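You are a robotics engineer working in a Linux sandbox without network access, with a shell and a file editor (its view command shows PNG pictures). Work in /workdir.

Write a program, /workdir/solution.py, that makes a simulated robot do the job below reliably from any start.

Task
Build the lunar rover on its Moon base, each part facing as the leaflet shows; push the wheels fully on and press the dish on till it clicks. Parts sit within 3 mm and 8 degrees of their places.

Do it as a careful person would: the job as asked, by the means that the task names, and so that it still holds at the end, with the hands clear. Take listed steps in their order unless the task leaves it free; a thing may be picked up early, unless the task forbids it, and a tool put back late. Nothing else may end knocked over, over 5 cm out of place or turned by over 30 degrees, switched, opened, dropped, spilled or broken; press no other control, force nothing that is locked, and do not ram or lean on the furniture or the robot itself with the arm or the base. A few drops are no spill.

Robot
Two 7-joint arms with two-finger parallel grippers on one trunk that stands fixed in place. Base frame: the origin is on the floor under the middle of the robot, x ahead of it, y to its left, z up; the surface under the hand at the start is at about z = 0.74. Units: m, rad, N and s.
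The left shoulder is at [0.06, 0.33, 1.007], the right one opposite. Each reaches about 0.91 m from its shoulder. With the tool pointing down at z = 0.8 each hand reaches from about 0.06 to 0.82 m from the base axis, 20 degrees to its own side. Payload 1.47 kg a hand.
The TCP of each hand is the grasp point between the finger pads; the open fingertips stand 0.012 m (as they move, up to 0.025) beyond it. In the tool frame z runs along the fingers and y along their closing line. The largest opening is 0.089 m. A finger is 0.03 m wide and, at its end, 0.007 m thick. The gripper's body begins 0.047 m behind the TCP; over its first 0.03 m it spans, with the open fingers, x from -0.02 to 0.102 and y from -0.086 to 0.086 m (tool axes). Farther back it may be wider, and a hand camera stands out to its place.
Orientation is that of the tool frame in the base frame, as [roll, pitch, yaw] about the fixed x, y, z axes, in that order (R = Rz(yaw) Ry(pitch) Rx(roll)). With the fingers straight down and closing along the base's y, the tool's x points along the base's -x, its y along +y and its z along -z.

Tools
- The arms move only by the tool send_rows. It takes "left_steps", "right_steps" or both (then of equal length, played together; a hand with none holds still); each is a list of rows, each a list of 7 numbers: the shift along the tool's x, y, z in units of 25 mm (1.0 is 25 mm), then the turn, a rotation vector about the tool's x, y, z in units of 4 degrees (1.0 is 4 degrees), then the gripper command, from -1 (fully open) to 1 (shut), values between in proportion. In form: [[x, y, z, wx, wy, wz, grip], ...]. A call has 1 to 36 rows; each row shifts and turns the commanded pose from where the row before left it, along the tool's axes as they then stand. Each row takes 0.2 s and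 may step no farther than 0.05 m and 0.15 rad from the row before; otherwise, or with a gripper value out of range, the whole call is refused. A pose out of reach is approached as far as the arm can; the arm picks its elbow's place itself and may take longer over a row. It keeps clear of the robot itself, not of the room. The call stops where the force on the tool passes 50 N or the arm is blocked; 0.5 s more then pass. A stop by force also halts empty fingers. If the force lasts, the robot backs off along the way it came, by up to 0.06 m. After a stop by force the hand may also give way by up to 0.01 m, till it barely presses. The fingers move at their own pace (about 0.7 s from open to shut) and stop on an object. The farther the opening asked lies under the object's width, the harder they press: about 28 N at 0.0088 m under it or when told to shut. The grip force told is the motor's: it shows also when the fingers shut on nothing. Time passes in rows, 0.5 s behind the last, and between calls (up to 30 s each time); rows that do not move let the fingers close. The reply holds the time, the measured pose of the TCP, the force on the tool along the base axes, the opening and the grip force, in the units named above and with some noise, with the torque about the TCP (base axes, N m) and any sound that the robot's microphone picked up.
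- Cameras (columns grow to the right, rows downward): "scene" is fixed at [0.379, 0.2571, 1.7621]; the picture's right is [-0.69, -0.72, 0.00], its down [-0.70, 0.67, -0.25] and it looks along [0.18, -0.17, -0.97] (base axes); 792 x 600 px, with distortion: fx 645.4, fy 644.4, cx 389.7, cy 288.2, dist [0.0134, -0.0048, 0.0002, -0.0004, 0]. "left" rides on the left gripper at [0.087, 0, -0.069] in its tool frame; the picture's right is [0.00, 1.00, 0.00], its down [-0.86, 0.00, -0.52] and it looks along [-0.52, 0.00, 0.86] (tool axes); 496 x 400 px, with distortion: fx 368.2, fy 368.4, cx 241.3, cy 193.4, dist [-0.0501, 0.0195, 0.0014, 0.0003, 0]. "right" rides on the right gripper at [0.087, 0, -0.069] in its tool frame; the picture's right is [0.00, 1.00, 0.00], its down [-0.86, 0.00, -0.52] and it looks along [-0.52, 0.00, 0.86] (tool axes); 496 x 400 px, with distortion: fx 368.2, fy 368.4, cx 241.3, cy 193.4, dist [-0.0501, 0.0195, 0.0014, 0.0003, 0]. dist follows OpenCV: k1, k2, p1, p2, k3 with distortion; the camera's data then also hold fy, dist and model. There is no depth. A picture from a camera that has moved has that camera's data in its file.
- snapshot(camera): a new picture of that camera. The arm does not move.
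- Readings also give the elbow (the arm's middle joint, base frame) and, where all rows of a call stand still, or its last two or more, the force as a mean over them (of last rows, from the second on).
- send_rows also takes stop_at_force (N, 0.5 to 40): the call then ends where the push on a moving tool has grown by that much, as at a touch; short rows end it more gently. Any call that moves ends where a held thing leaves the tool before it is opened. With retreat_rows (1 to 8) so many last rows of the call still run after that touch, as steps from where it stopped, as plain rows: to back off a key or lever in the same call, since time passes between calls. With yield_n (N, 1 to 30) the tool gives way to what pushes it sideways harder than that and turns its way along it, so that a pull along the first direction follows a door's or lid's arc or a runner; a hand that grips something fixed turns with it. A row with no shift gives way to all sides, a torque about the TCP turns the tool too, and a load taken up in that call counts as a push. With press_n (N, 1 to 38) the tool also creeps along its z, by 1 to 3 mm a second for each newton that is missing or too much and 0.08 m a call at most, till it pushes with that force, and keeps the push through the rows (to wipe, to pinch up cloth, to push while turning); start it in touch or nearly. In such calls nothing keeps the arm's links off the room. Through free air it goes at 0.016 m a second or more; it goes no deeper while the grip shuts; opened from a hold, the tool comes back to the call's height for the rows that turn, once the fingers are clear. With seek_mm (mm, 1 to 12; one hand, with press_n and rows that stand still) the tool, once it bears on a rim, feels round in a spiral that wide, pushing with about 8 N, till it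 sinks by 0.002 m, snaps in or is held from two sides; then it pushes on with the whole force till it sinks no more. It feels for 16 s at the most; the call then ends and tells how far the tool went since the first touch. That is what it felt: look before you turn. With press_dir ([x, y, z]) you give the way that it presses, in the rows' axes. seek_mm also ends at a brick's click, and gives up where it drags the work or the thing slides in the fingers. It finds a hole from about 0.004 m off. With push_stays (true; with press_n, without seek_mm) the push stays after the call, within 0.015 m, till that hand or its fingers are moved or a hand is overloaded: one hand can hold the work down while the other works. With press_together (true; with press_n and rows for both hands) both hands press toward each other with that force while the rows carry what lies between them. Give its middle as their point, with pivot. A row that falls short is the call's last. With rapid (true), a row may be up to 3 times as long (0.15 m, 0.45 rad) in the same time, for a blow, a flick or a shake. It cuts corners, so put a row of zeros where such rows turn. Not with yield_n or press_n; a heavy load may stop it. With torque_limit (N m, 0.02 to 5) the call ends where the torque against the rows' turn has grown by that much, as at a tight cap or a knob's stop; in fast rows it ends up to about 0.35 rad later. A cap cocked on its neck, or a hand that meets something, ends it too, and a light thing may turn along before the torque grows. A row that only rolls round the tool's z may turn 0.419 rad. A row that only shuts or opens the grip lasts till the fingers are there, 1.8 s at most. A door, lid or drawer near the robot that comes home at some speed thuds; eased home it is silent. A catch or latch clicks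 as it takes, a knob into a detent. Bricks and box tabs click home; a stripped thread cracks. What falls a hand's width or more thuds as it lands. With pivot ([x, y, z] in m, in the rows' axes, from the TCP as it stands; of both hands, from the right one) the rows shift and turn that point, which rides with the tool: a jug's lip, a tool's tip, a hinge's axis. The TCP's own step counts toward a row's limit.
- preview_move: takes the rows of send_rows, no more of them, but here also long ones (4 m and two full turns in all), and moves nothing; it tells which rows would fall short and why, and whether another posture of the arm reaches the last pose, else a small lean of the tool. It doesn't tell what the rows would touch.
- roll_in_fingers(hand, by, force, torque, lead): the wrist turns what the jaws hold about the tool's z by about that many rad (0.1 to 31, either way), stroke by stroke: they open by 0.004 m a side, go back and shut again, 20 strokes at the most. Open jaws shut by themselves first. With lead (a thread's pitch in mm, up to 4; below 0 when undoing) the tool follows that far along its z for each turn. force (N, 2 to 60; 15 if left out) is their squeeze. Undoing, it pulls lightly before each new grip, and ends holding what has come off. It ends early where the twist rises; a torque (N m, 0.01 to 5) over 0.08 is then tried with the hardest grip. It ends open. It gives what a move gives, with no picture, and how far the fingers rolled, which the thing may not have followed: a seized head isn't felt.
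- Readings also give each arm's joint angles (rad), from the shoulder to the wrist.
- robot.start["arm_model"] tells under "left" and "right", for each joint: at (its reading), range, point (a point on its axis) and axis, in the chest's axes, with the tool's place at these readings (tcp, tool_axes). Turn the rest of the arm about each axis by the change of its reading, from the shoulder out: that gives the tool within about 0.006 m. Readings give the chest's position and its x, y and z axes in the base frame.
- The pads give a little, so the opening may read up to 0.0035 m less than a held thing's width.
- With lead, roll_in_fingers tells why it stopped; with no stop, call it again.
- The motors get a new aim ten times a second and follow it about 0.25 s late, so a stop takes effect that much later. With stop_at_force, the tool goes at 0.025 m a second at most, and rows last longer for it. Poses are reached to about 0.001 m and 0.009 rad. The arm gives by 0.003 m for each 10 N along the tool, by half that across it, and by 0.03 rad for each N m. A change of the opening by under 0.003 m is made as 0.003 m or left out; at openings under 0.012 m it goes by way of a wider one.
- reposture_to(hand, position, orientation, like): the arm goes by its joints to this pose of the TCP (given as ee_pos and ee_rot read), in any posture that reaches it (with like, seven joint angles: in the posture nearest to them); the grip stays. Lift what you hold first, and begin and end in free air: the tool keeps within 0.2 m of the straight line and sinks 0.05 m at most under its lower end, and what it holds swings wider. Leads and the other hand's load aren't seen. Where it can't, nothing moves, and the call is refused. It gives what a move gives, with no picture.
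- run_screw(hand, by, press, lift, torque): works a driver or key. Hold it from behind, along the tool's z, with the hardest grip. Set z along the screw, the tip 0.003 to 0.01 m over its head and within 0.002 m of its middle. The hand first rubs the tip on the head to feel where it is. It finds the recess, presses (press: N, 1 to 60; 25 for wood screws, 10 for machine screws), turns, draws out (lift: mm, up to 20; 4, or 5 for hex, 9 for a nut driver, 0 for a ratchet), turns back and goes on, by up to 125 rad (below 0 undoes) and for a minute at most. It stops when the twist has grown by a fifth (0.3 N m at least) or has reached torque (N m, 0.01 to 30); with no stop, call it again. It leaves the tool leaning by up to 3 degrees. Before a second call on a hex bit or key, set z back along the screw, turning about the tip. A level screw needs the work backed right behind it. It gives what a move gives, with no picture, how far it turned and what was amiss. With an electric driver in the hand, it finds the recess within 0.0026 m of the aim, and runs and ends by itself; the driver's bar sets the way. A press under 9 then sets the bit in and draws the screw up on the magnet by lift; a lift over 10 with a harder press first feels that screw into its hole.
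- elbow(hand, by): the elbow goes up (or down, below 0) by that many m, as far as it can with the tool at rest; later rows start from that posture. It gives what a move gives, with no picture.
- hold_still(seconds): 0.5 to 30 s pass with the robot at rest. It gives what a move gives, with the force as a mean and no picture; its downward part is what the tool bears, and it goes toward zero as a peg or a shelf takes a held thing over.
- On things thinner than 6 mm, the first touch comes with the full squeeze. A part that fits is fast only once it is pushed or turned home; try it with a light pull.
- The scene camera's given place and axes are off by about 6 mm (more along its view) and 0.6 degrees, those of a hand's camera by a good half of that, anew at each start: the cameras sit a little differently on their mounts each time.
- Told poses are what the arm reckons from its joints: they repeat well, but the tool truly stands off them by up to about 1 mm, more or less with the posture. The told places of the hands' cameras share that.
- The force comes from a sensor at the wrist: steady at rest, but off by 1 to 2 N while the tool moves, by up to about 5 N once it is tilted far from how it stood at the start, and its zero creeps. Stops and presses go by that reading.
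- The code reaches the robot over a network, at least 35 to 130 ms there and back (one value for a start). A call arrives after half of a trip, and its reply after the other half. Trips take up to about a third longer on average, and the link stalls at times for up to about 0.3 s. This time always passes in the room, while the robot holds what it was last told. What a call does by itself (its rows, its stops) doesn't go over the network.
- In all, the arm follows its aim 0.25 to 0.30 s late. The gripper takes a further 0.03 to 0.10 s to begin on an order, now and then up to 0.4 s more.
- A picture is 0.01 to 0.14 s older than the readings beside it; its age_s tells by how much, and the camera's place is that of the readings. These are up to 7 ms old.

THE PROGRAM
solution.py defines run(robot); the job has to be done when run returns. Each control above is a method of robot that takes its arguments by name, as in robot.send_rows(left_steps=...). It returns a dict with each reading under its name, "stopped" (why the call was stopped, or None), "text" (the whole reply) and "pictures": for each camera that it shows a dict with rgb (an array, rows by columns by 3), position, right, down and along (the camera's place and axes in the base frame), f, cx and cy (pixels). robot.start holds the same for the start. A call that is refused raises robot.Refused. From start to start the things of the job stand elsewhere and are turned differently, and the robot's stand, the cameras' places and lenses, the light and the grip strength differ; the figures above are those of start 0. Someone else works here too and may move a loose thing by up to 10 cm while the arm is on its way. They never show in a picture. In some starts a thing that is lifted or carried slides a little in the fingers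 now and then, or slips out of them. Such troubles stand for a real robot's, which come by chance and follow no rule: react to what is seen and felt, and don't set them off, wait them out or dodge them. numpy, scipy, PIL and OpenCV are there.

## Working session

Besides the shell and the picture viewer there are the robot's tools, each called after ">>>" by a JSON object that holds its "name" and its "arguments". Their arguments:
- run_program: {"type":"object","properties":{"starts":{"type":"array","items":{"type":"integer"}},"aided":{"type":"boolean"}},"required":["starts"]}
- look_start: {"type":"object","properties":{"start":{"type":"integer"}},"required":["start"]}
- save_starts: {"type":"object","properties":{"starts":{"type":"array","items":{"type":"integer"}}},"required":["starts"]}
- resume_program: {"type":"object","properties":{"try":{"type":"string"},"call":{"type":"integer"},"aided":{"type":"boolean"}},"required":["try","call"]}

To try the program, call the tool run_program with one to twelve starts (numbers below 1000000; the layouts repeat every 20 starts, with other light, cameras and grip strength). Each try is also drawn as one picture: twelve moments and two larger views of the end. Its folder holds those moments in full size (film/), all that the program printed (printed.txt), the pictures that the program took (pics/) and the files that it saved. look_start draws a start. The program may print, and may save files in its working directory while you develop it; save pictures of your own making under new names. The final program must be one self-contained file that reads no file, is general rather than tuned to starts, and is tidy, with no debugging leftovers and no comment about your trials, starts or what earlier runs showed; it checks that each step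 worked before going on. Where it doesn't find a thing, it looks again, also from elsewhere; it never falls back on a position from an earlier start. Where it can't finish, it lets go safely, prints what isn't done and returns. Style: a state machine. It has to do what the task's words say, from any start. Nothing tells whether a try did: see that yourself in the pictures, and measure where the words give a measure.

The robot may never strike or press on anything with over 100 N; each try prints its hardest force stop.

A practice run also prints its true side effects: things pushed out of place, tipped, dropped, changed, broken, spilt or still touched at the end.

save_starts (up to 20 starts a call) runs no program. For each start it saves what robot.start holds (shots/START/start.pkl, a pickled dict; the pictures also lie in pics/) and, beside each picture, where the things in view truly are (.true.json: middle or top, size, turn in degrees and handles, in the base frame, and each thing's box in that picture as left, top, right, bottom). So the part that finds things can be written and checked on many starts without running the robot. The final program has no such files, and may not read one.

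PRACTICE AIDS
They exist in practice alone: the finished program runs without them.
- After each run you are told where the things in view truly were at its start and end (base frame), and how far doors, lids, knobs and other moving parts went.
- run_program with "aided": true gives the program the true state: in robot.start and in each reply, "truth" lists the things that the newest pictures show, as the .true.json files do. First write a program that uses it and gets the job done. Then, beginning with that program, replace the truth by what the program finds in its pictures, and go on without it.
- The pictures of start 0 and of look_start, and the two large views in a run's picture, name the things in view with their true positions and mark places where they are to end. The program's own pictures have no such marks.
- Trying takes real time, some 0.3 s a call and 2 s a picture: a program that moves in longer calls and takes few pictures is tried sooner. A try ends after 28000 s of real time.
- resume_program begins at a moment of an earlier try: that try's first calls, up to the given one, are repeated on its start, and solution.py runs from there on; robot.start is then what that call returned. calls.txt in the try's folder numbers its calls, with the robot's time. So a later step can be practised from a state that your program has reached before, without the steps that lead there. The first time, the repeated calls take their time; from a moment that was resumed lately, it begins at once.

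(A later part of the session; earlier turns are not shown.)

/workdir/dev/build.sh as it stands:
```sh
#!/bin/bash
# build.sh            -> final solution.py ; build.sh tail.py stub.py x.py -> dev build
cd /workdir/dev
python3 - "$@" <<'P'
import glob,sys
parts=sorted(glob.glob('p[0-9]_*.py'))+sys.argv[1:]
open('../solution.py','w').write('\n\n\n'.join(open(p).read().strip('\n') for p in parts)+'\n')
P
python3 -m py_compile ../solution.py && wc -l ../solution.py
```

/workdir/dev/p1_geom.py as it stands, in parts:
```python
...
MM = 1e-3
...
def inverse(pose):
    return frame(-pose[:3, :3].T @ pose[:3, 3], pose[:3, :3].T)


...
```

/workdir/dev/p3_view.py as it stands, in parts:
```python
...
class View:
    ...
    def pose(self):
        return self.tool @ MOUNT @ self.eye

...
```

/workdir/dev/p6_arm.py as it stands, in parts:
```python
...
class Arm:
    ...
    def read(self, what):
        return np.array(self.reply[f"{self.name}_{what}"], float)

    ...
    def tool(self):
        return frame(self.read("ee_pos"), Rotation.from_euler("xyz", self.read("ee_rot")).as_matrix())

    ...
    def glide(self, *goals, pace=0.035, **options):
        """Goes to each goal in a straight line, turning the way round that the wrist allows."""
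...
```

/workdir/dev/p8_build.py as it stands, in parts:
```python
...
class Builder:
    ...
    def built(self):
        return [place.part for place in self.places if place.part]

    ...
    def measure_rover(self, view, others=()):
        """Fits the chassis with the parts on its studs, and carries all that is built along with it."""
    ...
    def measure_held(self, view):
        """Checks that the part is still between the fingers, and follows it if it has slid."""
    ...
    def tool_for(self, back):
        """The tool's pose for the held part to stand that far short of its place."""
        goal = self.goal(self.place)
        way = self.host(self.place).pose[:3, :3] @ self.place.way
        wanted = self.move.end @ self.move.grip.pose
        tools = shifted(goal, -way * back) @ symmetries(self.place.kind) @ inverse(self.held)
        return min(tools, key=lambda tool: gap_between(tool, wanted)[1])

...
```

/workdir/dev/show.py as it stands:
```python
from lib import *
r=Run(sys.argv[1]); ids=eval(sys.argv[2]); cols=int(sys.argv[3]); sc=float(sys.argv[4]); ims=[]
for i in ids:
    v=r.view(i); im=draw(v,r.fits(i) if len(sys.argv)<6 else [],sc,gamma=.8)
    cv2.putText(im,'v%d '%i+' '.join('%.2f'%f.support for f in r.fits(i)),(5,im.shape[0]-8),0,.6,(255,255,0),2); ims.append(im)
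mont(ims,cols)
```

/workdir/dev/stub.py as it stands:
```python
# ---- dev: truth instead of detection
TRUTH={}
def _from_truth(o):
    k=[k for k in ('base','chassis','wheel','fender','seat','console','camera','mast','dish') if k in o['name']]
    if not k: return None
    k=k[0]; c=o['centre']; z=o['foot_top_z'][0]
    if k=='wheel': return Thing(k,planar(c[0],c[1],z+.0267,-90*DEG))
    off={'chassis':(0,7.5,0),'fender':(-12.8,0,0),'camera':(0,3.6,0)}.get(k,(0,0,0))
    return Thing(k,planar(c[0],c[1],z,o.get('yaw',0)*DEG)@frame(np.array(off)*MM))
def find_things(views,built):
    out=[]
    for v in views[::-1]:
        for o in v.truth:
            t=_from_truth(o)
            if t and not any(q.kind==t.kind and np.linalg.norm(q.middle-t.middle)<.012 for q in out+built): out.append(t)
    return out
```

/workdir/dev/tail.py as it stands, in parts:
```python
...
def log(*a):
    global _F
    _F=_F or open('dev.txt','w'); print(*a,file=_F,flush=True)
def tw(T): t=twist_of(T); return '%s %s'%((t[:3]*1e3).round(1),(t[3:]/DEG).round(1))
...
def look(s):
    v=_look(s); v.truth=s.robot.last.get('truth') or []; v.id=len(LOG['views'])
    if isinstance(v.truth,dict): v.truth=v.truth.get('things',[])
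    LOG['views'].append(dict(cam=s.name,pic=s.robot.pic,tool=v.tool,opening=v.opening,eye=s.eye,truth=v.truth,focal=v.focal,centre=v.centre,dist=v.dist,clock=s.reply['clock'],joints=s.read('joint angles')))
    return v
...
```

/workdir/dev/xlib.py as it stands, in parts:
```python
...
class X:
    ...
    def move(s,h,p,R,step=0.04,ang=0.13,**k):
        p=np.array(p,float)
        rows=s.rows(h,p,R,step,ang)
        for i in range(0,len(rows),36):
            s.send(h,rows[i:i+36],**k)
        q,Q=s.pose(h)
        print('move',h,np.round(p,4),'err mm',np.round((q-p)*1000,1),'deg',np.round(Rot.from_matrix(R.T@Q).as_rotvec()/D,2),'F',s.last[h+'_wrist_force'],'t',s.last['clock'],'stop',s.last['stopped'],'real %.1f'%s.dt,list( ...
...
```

```bash
cd /workdir/dev; python3 show.py 009 "[0,2,7,11,13,14]" 3 1.3; grep '   #' ../runs/009_start2/dev.txt | tail -3 | cut -c1-330
```

```text
   #224 t306 r 14 {'stop_at_force': 7} [0.4277, -0.015, 0.7954] F [-0.4, -0.2, -0.5] o 0.0526 stopped in row 5 (right hand): the force on the tool changed by as much as was asked; the commanded pose now lies on the row's line, as far along as the tool go {'stopped in row 5 (right hand)': "the force on the tool changed by as much
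   #229 t311 r 14 {'stop_at_force': 7} [0.4275, -0.0135, 0.7945] F [-1.0, -0.1, -0.1] o 0.0526 stopped in row 5 (right hand): the force on the tool changed by as much as was asked; the commanded pose now lies on the row's line, as far along as the tool go {'stopped in row 5 (right hand)': "the force on the tool changed by as muc
   #238 t320 r 14 {'stop_at_force': 7} [0.4277, -0.0149, 0.7927] F [-0.3, 0.1, -0.4] o 0.0526 stopped in row 5 (right hand): the force on the tool changed by as much as was asked; the commanded pose now lies on the row's line, as far along as the tool go {'stopped in row 5 (right hand)': "the force on the tool changed by as much
```

View /workdir/pics/m.png

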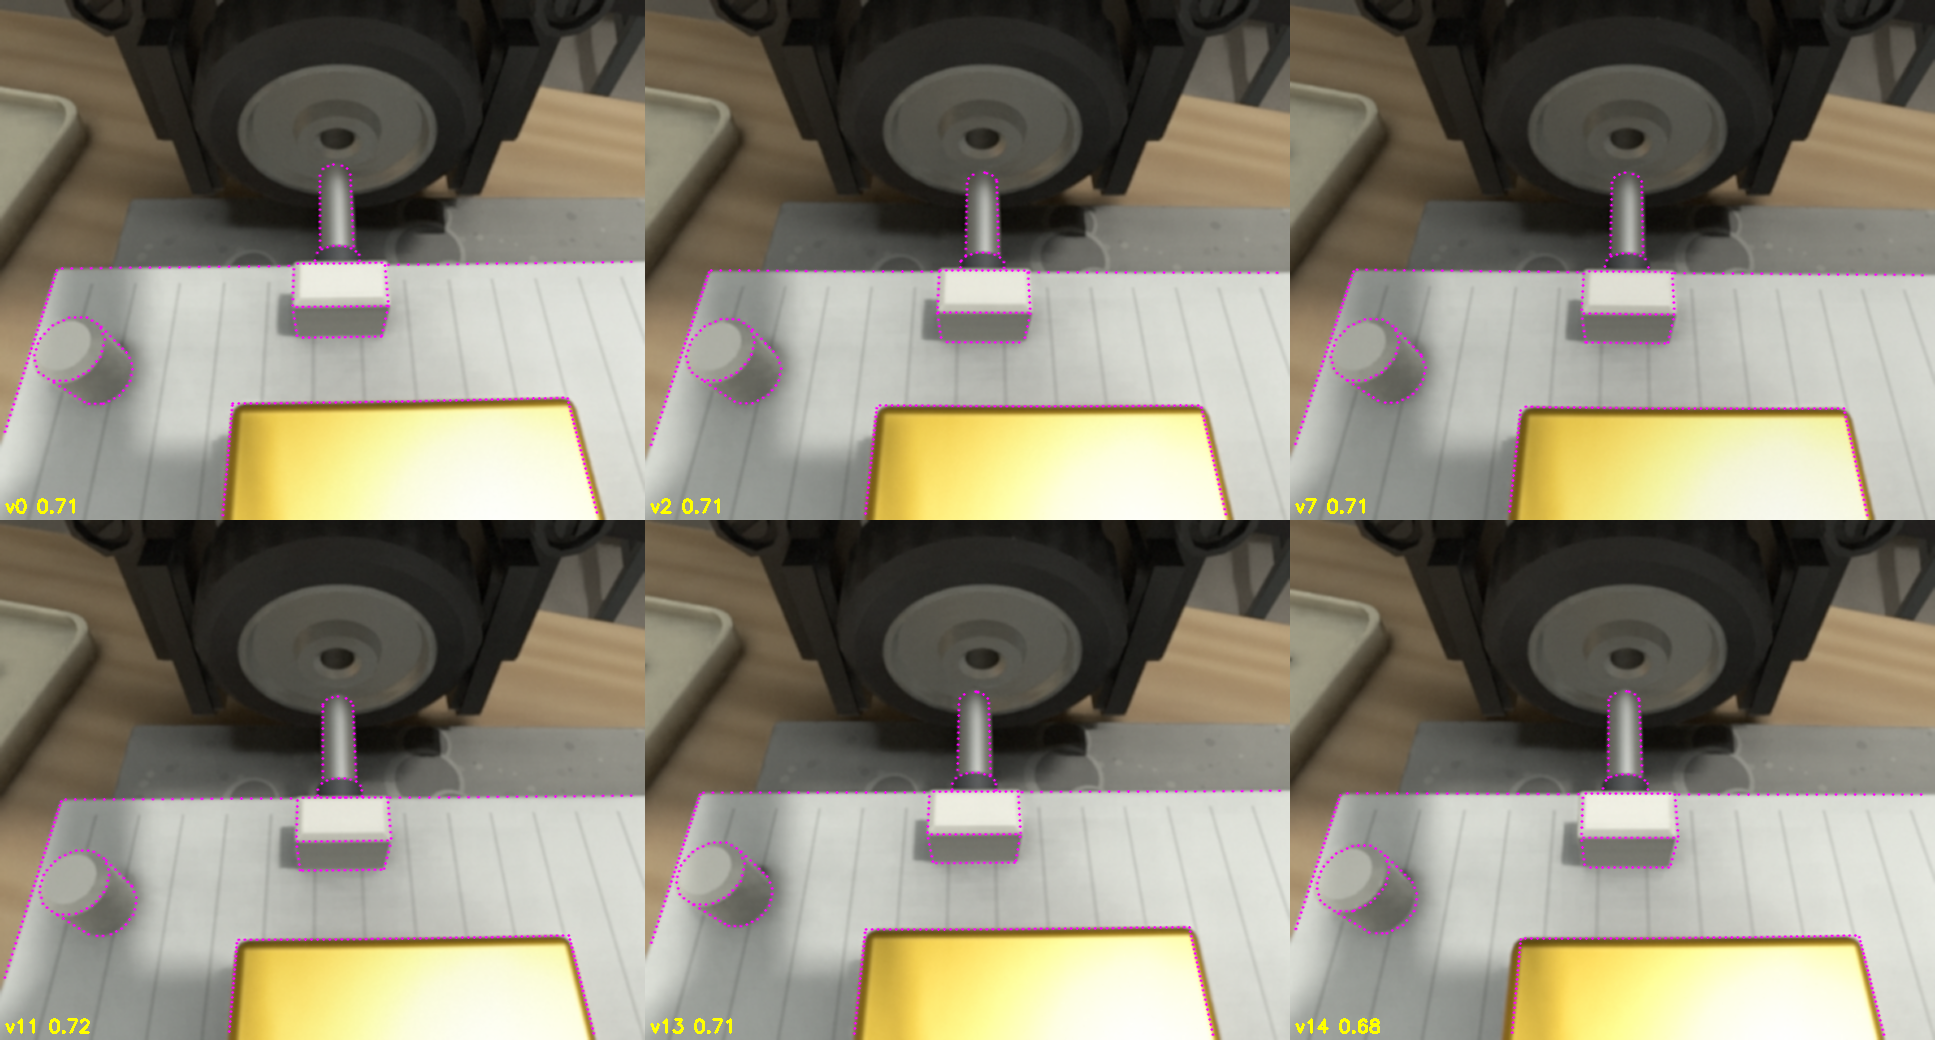

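```bash
cd /workdir/dev; cat > x1.py <<'E'
RESUME=('007_start2',75)
def HOOK(b,state):
    arm=b.move.arm
    C0=b.built[0].pose.copy(); way=C0[:3,:3]@b.place.way
    def rep(t):
        P=inverse(C0)@arm.tool@b.held
        log(t,(P[:3,3]*1e3).round(1),'F',(C0[:3,:3].T@arm.read('wrist_force')).round(1),(arm.reply['stopped'] or '')[:90],arm.reply.get('heard',''))
    def raw(d,n=1,**o):
        R=arm.tool[:3,:3]; row=[*(R.T@np.array(d)*1e-3/n/.025).tolist(),0,0,0,arm.grip]
        arm.reply=arm.robot.send_rows(**{arm.name+'_steps':[row]*n},**o)
    def see():
        v=arm.look(); b.measure_held(v); b.measure_rover(v,[b.move.thing]); log('  wheel in chassis',tw(inverse(b.built[0].pose)@v.tool@b.held)[:22],'chassis',tw(inverse(C0)@b.built[0].pose))
    arm.glide(b.tool_for(3*MM),pace=.002,stop_at_force=6); rep('near'); see()
    for k in range(12):
        raw(way*.7); rep('push')
        if k%3==2: see()
    for k in range(14):
        raw(-way*.7); rep('pull')
        if k%4==3: see()
    see()
E
./build.sh stub.py tail.py x1.py
```

```text
1306 ../solution.py
```

>>> {"name": "resume_program", "arguments": {"try": "007_start2", "call": 75}}

```text
start 2: the program ran to its end; ended at 159 s after 45 calls; force stops 0; side effects: rv wheel0 is still touched; picture: runs/010_start2/film.png
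truly, at the start (base frame, m): moon base middle [0.503, 0.07, 0.756], turned 13.0 degrees; rover chassis middle [0.512, 0.377, 0.77], turned -88.0 degrees; rover wheel middle [0.445, -0.14, 0.77], turned -106.0 degrees; orange fender middle [0.535, -0.143, 0.758], turned -90.0 degrees; rover wheel middle [0.445, -0.19, 0.77], turned -106.0 degrees; orange fender middle [0.535, -0.216, 0.758], turned -90.0 degrees; rover wheel middle [0.445, -0.24, 0.77], turned -106.0 degrees; orange fender middle [0.63, -0.143, 0.758], turned -90.0 degrees; rover wheel middle [0.445, -0.29, 0.77], turned -106.0 degrees; orange fender middle [0.63, -0.216, 0.758], turned -90.0 degrees; blue rover seat middle [0.504, 0.265, 0.767], turned -88.0 degrees; blue rover seat middle [0.569, 0.267, 0.767], turned -88.0 degrees; black console middle [0.444, 0.265, 0.764], turned -88.0 degrees; gold camera middle [0.633, 0.27, 0.763], turned -88.0 degrees; antenna mast middle [0.64, -0.293, 0.777], turned -90.0 degrees; gold dish antenna middle [0.545, -0.291, 0.761], turned -90.0 degrees
truly, at the end (base frame, m): moon base middle [0.494, 0.072, 0.756], turned 12.0 degrees; rover chassis middle [0.496, 0.065, 0.782], turned 12.0 degrees; rover wheel middle [0.402, 0.121, 0.79], turned -156.0 degrees; orange fender middle [0.535, -0.143, 0.758], turned -90.0 degrees; rover wheel middle [0.445, -0.19, 0.77], turned -145.0 degrees; orange fender middle [0.535, -0.216, 0.758], turned -90.0 degrees; rover wheel middle [0.445, -0.24, 0.77], turned -145.0 degrees; orange fender middle [0.63, -0.143, 0.758], turned -90.0 degrees; rover wheel middle [0.445, -0.29, 0.771], turned -2.0 degrees; orange fender middle [0.63, -0.216, 0.758], turned -90.0 degrees; blue rover seat middle [0.504, 0.265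, 0.767], turned -88.0 degrees; blue rover seat middle [0.569, 0.268, 0.767], turned -88.0 degrees; black console middle [0.444, 0.265, 0.764], turned -88.0 degrees; gold camera middle [0.633, 0.27, 0.763], turned -88.0 degrees; antenna mast middle [0.64, -0.293, 0.777], turned -90.0 degrees; gold dish antenna middle [0.545, -0.291, 0.761], turned -90.0 degrees
real 50 s, calls 120, pics 9
```

```bash
cd /workdir; grep -v '   [#v]' $(ls -d runs/* | tail -1)/dev.txt | cut -c1-200
```

```text
near [-75.4  67.9  30.6] F [-0.1  0.1 -0.4] stopped in row 5 (left hand): the force on the tool changed by as much as was asked; the c 
  wheel in chassis [-82.   67.4  32.4] [  chassis [ 0.6 -0.5  0. ] [ 0.  -0.2 -0.7]
push [-80.   67.4  32.2] F [ 0.1  0.3 -0.2]  
push [-79.5  67.7  32.1] F [-1.6 -0.2 -0.1]  
push [-79.5  67.8  32.1] F [-3.6  0.   0.7]  
  wheel in chassis [-81.2  67.4  31.9] [  chassis [ 0.8 -0.6  0.1] [ 0.   0.  -0.7]
push [-79.5  67.7  31.9] F [-5.5  1.   1.4]  
push [-79.5  67.7  31.8] F [-5.1  0.8  1.1]  
push [-79.5  67.7  31.7] F [-6.4 -0.3  1.8]  
  wheel in chassis [-81.1  67.4  31.4] [  chassis [ 0.8 -0.6  0. ] [-0.1  0.1 -0.7]
push [-79.4  67.8  31.8] F [-7.3  0.4  0.8]  
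push [-78.5  68.2  31.6] F [-6.7  0.2  0.4]  
push [-77.6  68.5  31.5] F [-7.4  1.5  0.9]  
  wheel in chassis [-81.1  67.1  31.3] [  chassis [ 2.  -0.2  0. ] [ 0.   0.1 -1.2]
push [-77.6  68.5  31.5] F [-7.1  0.4  0.8]  
push [-72.5  68.1  32.2] F [ 0.   0.1 -0.2]  
push [-72.2  67.2  31.8] F [-0.1  0.2 -0.3]  
  wheel in chassis [-75.4  67.6  29.4] [  chassis [ 2.  -0.9  0.7] [ 0.3  1.  -0.6]
pull [-72.9  67.8  32. ] F [-0.  -0.1 -0.3]  
pull [-73.7  67.4  31.9] F [ 0.2  0.4 -0.6]  
pull [-74.3  67.8  31.5] F [ 0.3 -0.2 -0.4]  
pull [-74.3  67.9  31.5] F [ 0.1 -0.1 -0.5]  
  wheel in chassis [-77.6  67.9  29.4] [  chassis [ 2.1 -0.6  0.6] [ 0.3  0.8 -0.6]
pull [-76.1  67.8  31.6] F [-0.3 -0.  -0.2]  
pull [-75.9  67.8  31.7] F [-0.4 -0.  -0.3]  
pull [-77.5  67.7  31.6] F [-0.1  0.1 -0.3]  
pull [-77.4  67.8  31.6] F [-0.5  0.1 -0.3]  
  wheel in chassis [-80.9  67.3  31. ] [  chassis [ 2.3 -0.6  0.2] [ 0.1  0.2 -0.9]
pull [-78.9  67.7  32. ] F [-0.5  0.2 -0.5]  
pull [-78.4  67.7  31.9] F [-0.  -0.  -0.1]  
pull [-79.9  67.5  31.7] F [ 0.2 -0.1 -0.2]  
pull [-79.8  67.5  31.7] F [ 0.1 -0.1 -0.3]  
  wheel in chassis [-83.3  66.7  31.8] [  chassis [ 2.2 -0.7 -0.1] [-0.1  0.  -1. ]
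pull [-81.4  67.4  31.6] F [-0.  -0.1 -0.2]  
pull [-81.6  68.2  31.8] F [-0.  -0.1 -0.1]  
  wheel in chassis [-85.4  67.3  31.9] [  chassis [ 2.7 -0.6  0.1] [ 0.  -0.1 -1. ]
```

```bash
cd /workdir; ls dev; wc -l dev/p*.py; ls runs
```

```text
ba.py
build.sh
c12.pkl
e1.py
e2.py
e3.py
e4.py
e5.py
fit12.pkl
fit12.py
fit5.py
fitall.pkl
fitall.py
fitfing.py
lib.py
mont.py
offfit.py
ortho.py
p1_geom.py
p2_models.py
p3_view.py
p4_fit.py
p6_arm.py
p7_plan.py
p8_build.py
pmodels.py
show.py
show12.py
stub.py
t_cal.py
t_fing.py
t_plan.py
tail.py
x1.py
xhead.py
xlib.py
  190 dev/p1_geom.py
  181 dev/p2_models.py
   97 dev/p3_view.py
  101 dev/p4_fit.py
  120 dev/p6_arm.py
  180 dev/p7_plan.py
  293 dev/p8_build.py
  103 dev/pmodels.py
 1265 total
002_start19
003_start12
004_start12
005_start12
006_start12
007_start2
008_start2
009_start2
010_start2
```

```bash
cd /workdir/dev; cat p1_geom.py p2_models.py
```

```text
from copy import copy
from dataclasses import dataclass
from functools import cached_property, lru_cache
from itertools import product

import cv2
import numpy as np
from scipy.spatial.transform import Rotation

MM = 1e-3
DEG = np.pi / 180
EX, EY, EZ = np.eye(3)


# ---------------------------------------------------------------- poses

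def frame(position=(0, 0, 0), rotation=None):
    """4 x 4 pose from a position and a rotation matrix."""
    pose = np.eye(4)
    pose[:3, 3] = position
    if rotation is not None:
        pose[:3, :3] = rotation
    return pose


def rot(vectors):
    vectors = np.array(vectors, float)
    return Rotation.from_rotvec(vectors.reshape(-1, 3)).as_matrix().reshape(vectors.shape + (3,))


def rotvec(matrix):
    return Rotation.from_matrix(matrix[:3, :3]).as_rotvec()


def planar(x, y, z, yaw=0.0):
    return frame((x, y, z), rot(EZ * yaw))


def inverse(pose):
    return frame(-pose[:3, :3].T @ pose[:3, 3], pose[:3, :3].T)


def shifted(pose, shift):
    return frame(pose[:3, 3] + shift, pose[:3, :3])


def apply(pose, points):
    return np.asarray(points) @ pose[:3, :3].T + pose[:3, 3]


def nudge(twist):
    """Pose from a shift and a rotation vector."""
    return frame(twist[:3], rot(twist[3:]))


def twist_of(pose):
    return np.r_[pose[:3, 3], rotvec(pose)]


def yaw_of(pose):
    return float(np.arctan2(pose[1, 0], pose[0, 0]))


def wrap(angle, period=2 * np.pi):
    return (angle + period / 2) % period - period / 2


def unit(vectors):
    return vectors / np.maximum(np.linalg.norm(vectors, axis=-1, keepdims=True), 1e-12)


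# ---------------------------------------------------------------- shapes

WHITE, GREY, BLACK, ORANGE, BLUE, GOLD = range(6)


class Shape:
    """A part's surface, given in mm and kept in m: triangles that hide things, edges that show."""

    def __init__(self):
        self.tris = np.zeros((0, 3, 3))
        self.tri_paint = np.zeros(0, int)
        self.ends = np.zeros((0, 2, 3))
        self.normals = np.zeros((0, 2, 3))
        self.crease = np.zeros(0)
        self.outline = np.zeros(0)
        self.paint = np.zeros(0, int)

    def _edges(self, start, end, normal_a, normal_b, crease, outline, paint):
        count = len(start)
        self.ends = np.r_[self.ends, np.stack([start, end], 1)]
        self.normals = np.r_[self.normals, np.stack([normal_a, normal_b], 1)]
        self.crease = np.r_[self.crease, np.broadcast_to(crease, count)]
        self.outline = np.r_[self.outline, np.broadcast_to(outline, count)]
        self.paint = np.r_[self.paint, np.full(count, paint)]

    def loft(self, rings, paint, crease=0.5, outline=1.0):
        """A solid through rings of equally many points; crease and outline weigh its edges."""
        a = np.array(rings, float) * MM
        b = np.roll(a, -1, 1)
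        centres = np.broadcast_to(a.mean(1, keepdims=True), a.shape)
        tris = np.concatenate([np.stack(corners, -2).reshape(-1, 3, 3) for corners in (
            (a[:-1], b[:-1], b[1:]), (a[:-1], b[1:], a[1:]),
            (centres[0], b[0], a[0]), (centres[-1], a[-1], b[-1]))])
        if np.linalg.det(tris).sum() < 0:
            return self.loft(np.array(rings)[:, ::-1], paint, crease, outline)
        side = unit(np.cross(b[1:] - a[:-1], a[1:] - b[:-1]))
        first = unit(np.cross(b[0] - centres[0], a[0] - centres[0]))
        last = unit(np.cross(a[-1] - centres[-1], b[-1] - centres[-1]))
        faces = np.concatenate([first[None], side, last[None]])
        for edge in ((a, b, faces[:-1], faces[1:]), (a[:-1], a[1:], side, np.roll(side, 1, 1))):
            start, end, one, other = (item.reshape(-1, 3) for item in edge)
            sharp = np.sum(one * other, 1) < np.cos(35 * DEG)
            self._edges(start, end, one, other, crease * sharp, outline, paint)
        self.tris = np.r_[self.tris, tris]
        self.tri_paint = np.r_[self.tri_paint, np.full(len(tris), paint)]
        return self

    def box(self, x, y, z, paint, **weights):
        corners = [(x[0], y[0]), (x[1], y[0]), (x[1], y[1]), (x[0], y[1])]
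        return self.loft([[(u, v, w) for u, v in corners] for w in z], paint, **weights)

    def lathe(self, profile, paint, centre=(0, 0, 0), axis=2, sides=20, **weights):
        """A turned solid; the profile lists (radius, place along the axis)."""
        return self.loft([circle(r, h, axis, sides) + centre for r, h in profile], paint, **weights)

    def mark(self, points, normal, weight=1.0, closed=False):
        """A painted line on a face with that normal."""
        points = np.array(points, float) * MM
        start, end = (points, np.roll(points, -1, 0)) if closed else (points[:-1], points[1:])
        normal = np.broadcast_to(normal, start.shape)
        self._edges(start, end, normal, normal, weight, 0.0, WHITE)
        return self

    def add(self, other, pose):
        """Takes in another shape that stands at this pose."""
        self.tris = np.r_[self.tris, apply(pose, other.tris)]
        self.ends = np.r_[self.ends, apply(pose, other.ends)]
        self.normals = np.r_[self.normals, other.normals @ pose[:3, :3].T]
        for name in ("tri_paint", "crease", "outline", "paint"):
            setattr(self, name, np.r_[getattr(self, name), getattr(other, name)])
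        return self

    def scatter(self, count):
        """Points spread evenly over the surface, and the triangle of each."""
        sides = self.tris[:, 1:] - self.tris[:, :1]
        area = np.cumsum(np.linalg.norm(np.cross(sides[:, 0], sides[:, 1]), axis=1))
        index = np.searchsorted(area, (np.arange(count) + 0.5) / count * area[-1])
        shares = np.arange(count)[:, None] * (0.7548777, 0.5698403) % 1
        shares = np.where(shares.sum(1, keepdims=True) > 1, 1 - shares, shares)
        return self.tris[index, 0] + np.einsum("nk,nki->ni", shares, sides[index]), index

    @cached_property
    def cloud(self):
        """Points on the faces and edges, about 3 mm apart."""
        along = np.linspace(self.ends[:, 0], self.ends[:, 1], 60).reshape(-1, 3)
        points = np.r_[along, self.scatter(12000)[0]]
        return points[np.unique(np.round(points / (3 * MM)), axis=0, return_index=True)[1]]

    @cached_property
    def middle(self):
        return (self.cloud.min(0) + self.cloud.max(0)) / 2


def circle(radius, height, axis=2, sides=20):
    angle = (np.arange(sides) + 0.5) * 2 * np.pi / sides
    radius = radius * (1 + (np.pi / sides) ** 2 / 3)
    ring = np.c_[radius * np.cos(angle), radius * np.sin(angle), np.full(sides, height)]
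    return np.roll(ring, (axis + 1) % 3, axis=1)


def span(middle, size):
    return middle - size / 2, middle + size / 2


def hidden(points, tris, margin=0.4 * MM):
    """Which points lie behind the triangles; all in camera axes."""
    if not len(points) or not len(tris):
        return np.zeros(len(points), bool)
    flat = tris[..., :2] / np.maximum(tris[..., 2:], 1e-3)
    seen = points[:, :2] / points[:, 2:]
    near = np.all((flat.max(1) >= seen.min(0)) & (flat.min(1) <= seen.max(0)), 1)
    tris = tris[near & (tris[..., 2].min(1) > 0.01)]
    tris = tris[np.linalg.det(tris) < -1e-13]
    if not len(tris):
        return np.zeros(len(points), bool)
    dual = np.linalg.inv(tris).astype(np.float32)
    points = (points - margin * unit(points)).astype(np.float32)
    a, b, c = (points @ dual[:, :, k].T for k in range(3))
    return np.any((a >= 0) & (b >= 0) & (c >= 0) & (a + b + c > 1), 1)
# ---------------------------------------------------------------- the kit
# Every part has its origin under the middle of its socket; +y is the rover's rear.

def trapezoid(front_half, rear_half, front, rear, z):
    return [(-front_half, front, z), (front_half, front, z), (rear_half, rear, z), (-rear_half, rear, z)]


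def base_shape():
    shape = Shape().box((-84.9, 84.9), (-124.5, 124.5), (0, 15), GREY, crease=1.0)
    shape.loft([trapezoid(16.8, 27.1, -45.8, 40.1, 15), trapezoid(16.8, 27.1, -45.8, 40.1, 31.3),
                trapezoid(13.8, 23.1, -42.4, 36.6, 31.3), trapezoid(12.4, 21.7, -41, 35.2, 29.9),
                trapezoid(12.4, 21.7, -41, 35.2, 15)], BLACK)
    for x, y, radius in ((-66.9, 97.4, 9.7), (-18.6, 86.1, 6.6), (-18.2, 61.8, 7.5), (-34.4, 44.4, 8.6),
                         (47.2, 75.2, 9.5), (-53.2, 7.3, 6), (37.7, -52.7, 4.6), (-60.6, -90, 5.7),
                         (16.8, -106.4, 9.4)):
        shape.mark(circle(radius, 15, 2, 12) + (x, y, 0), EZ, 0.5, closed=True)
    return shape


def chassis_shape():
    shape = Shape().box((-42.4, 42.4), (-114.9, 99.9), (26.4, 33.7), WHITE)
    shape.loft([trapezoid(11.5, 20.5, -40, 34, z) for z in (0, 26.4)], BLACK, crease=0, outline=0.1)
    stud, faint = (33.7, 44), {"crease": 0.4, "outline": 0.4}
    for side in (-1, 1):
        for y in (-68, 68):
            shape.lathe([(3, side * 46.2), (3, side * 65.6), (2, side * 66.6)], GREY, (0, y, 30), 0, 12, crease=0)
            shape.lathe([(3.9, side * 42.4), (3.9, side * 46.2)], BLACK, (0, y, 30), 0, 12)
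            shape.box(span(side * 33, 6.8), span(y, 12.8), stud, WHITE, **faint)
        shape.box(span(side * 21, 15.8), span(22, 9.8), stud, WHITE, **faint)
    shape.box(span(0, 13.8), span(-20, 6.8), stud, WHITE, **faint)
    shape.box(span(24, 7.9), span(-103, 7.9), stud, WHITE, **faint)
    shape.lathe([(4.4, stud[0]), (4.4, stud[1])], WHITE, (-24, -103, 0), 2, 12, **faint)
    shape.box(span(0, 29.2), (-79.7, -44.6), (33.7, 51.7), GOLD)
    shape.box(span(0, 29.7), (60.3, 93.7), (33.7, 51.6), WHITE, **faint)
    for y in (66.1, 69.1, 85.1, 88.1):
        shape.mark([(-15, y, 51.9), (15, y, 51.9)], EZ)
    return shape


def wheel_shape():
    shape = Shape().lathe([(18.4, -5), (18.4, -8.6), (24.5, -8.6), (26.8, -6.6), (26.8, 6.6), (24.5, 8.6),
                           (18.4, 8.6), (18.4, 5)], BLACK, axis=0, sides=36, crease=0)
    shape.lathe([(7, -8.1), (7, 8.1)], GREY, axis=0, sides=16, crease=0.2, outline=0.2)
    for side in (-1, 1):
        shape.mark(circle(18.4, side * 8.6, 0, 24), side * EX, closed=True)
        shape.mark(circle(3.1, side * 8.1, 0, 12), side * EX, closed=True)
    return shape


def fender_shape():
    shape = Shape().box(span(0, 14.7), span(0, 21.8), (0, 28.3), ORANGE)
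    section = ((7.2, 29.7), (33, 29.7), (33, 32.5), (7.2, 32.5))
    return shape.loft([[(x, r * np.sin(a), r * np.cos(a) - 4.2) for x, r in section]
                       for a in np.linspace(-59.4, 59.4, 17) * DEG], ORANGE, crease=0.2)


def seat_shape():
    shape = Shape().box(span(0, 30), span(0, 26), (0, 12), GREY, crease=0.3, outline=0.4)
    shape.box(span(0, 33.5), (-16.5, 16.8), (12, 16.3), BLUE, crease=0.3)
    shape.box(span(0, 33.3), (11.5, 16.9), (16.3, 45), BLUE, crease=0.3)
    for y in (-9.75, -7.45, 1.25, 3.55):
        shape.mark([(-16.7, y, 16.5), (16.7, y, 16.5)], EZ)
    for z in (25.15, 27.45, 35.05, 37.35):
        shape.mark([(-16.7, 11.2, z), (16.7, 11.2, z)], -EY, 0.5)
        shape.mark([(-16.7, 17.2, z), (16.7, 17.2, z)], EY, 0.5)
    return shape


def console_shape():
    shape = Shape().box(span(0, 23.7), span(0, 15.8), (0, 22.5), BLACK, crease=0.1)
    shape.box(span(0, 27.5), span(0, 15.6), (22.5, 41), BLACK, crease=0.2)
    for x in (-7, 7):
        shape.mark(circle(4.4, 41, 2, 12) + (x, 2.4, 0), EZ, closed=True)
        shape.mark(circle(4.7, 7.8, 1, 12) + (x, 0, 34.2), EY, closed=True)
    return shape


def camera_shape():
    shape = Shape().box(span(0, 17.9), span(0, 17.9), (0, 11.6), GREY)
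    shape.box(span(0, 8.5), span(0, 8), (11.6, 22.4), GREY, crease=0.2, outline=0.5)
    shape.box(span(0, 15.4), (-9.7, 13.7), (22.4, 37.4), GOLD)
    return shape.lathe([(5.6, -9.7), (5.6, -20.7)], BLACK, (0, 0, 29.9), 1, 16, crease=0.2)


def mast_shape():
    shape = Shape().lathe([(9.5, 0), (9.5, 12), (5.9, 12), (5.9, 55), (8, 55), (8, 58), (4, 58), (4, 65.2)], WHITE)
    for z in (34.3, 38):
        ring = circle(6.1, z, 2, 16)
        shape.mark(ring, unit((ring + np.roll(ring, -1, 0)) * (1, 1, 0)), 1.5, closed=True)
    return shape


def dish_shape():
    shape = Shape().lathe([(8.9, 0), (8.9, 11)], GREY)
    shape.lathe([(8.9, 11), (17.4, 12), (27, 18.1), (27, 20.8), (17.4, 14.5), (6, 11.9)], GOLD, sides=36, crease=0.3)
    return shape.lathe([(6, 11.9), (6, 32.6)], GREY)


SHAPES = {"base": base_shape(), "chassis": chassis_shape(), "wheel": wheel_shape(), "fender": fender_shape(),
          "seat": seat_shape(), "console": console_shape(), "camera": camera_shape(), "mast": mast_shape(),
          "dish": dish_shape()}
TABLE = 0.740
FLOORS = (TABLE, TABLE + 4 * MM)  # the table's top and the trays' floor


@dataclass(eq=False)
class Thing:
    kind: str
    pose: np.ndarray

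    @property
    def shape(self):
        return SHAPES[self.kind]

    @property
    def cloud(self):
        return apply(self.pose, self.shape.cloud)

    @property
    def middle(self):
        return apply(self.pose, self.shape.middle)


@dataclass(eq=False)
class Place:
    """Where a part belongs on its host, the way that it goes on there, and how far."""
    kind: str
    host: str
    pose: np.ndarray
    way: np.ndarray
    depth: float
    part: Thing = None


def leaflet():
    """The places in the leaflet's order."""
    def stud(kind, x, y, yaw=0.0):
        return Place(kind, "chassis", planar(x * MM, y * MM, 33.7 * MM, yaw), -EZ, 10.4 * MM)

    corners = [(side, y) for side in (-1, 1) for y in (-68, 68)]
    return [Place("chassis", "base", frame(EZ * 15.5 * MM), -EZ, 16 * MM),
            *(Place("wheel", "chassis", frame(np.array([54.5 * side, y, 30]) * MM), -side * EX, 20.4 * MM)
              for side, y in corners),
            *(stud("fender", 33 * side, y, np.pi * (side < 0)) for side, y in corners),
            stud("seat", -21, 22), stud("seat", 21, 22), stud("console", 0, -20),
            stud("camera", 24, -103), stud("mast", -24, -103),
            Place("dish", "mast", frame(EZ * 58 * MM), -EZ, 7.2 * MM)]


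# ---------------------------------------------------------------- the hand

OPEN = 0.0887
DOWN = np.diag([-1.0, 1.0, -1.0])
CAMERA_PITCH = 31.1 * DEG
MOUNT = frame((0.087, 0, -0.069), rot(-EY * CAMERA_PITCH) @ rot(EZ * np.pi / 2))


def finger_reach(opening):
    """How far the fingertips stand beyond the TCP."""
    return np.sqrt(0.055 ** 2 - ((opening - 0.0183) / 2) ** 2) - 0.031


def fingers_shape(opening):
    """Both fingers in the tool's axes, a little larger than they are."""
    tip, inner = finger_reach(opening) / MM, opening / 2 / MM
    shape = Shape()
    for side in (-1, 1):
        shape.box((-16.5, 16.5), (side * (inner - 0.4), side * (inner + 8.5)), (tip - 42, tip + 1), BLACK)
        shape.box((-11, 11), (side * (inner + 1), side * (inner + 18)), (tip - 75, tip - 9), BLACK)
    return shape


def finger_marks(opening):
    """The fingers' edges that the hand's camera sees against the room."""
    tip, inner = finger_reach(opening) / MM - 0.35, opening / 2 / MM
    shape = Shape()
    for side in (-1, 1):
        pad, joint, back = (side * (inner + y) for y in (0.1, 2, 7.66))
        shape.mark([(-14.3, pad, tip - 27), (-14.3, pad, tip + 0.1), (14.3, pad, tip + 0.1)], -side * EY)
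        shape.mark([(15.4, joint, tip - 0.1), (15.4, back, tip - 0.1), (15.4, back, tip - 11)], EX)
    return shape
```

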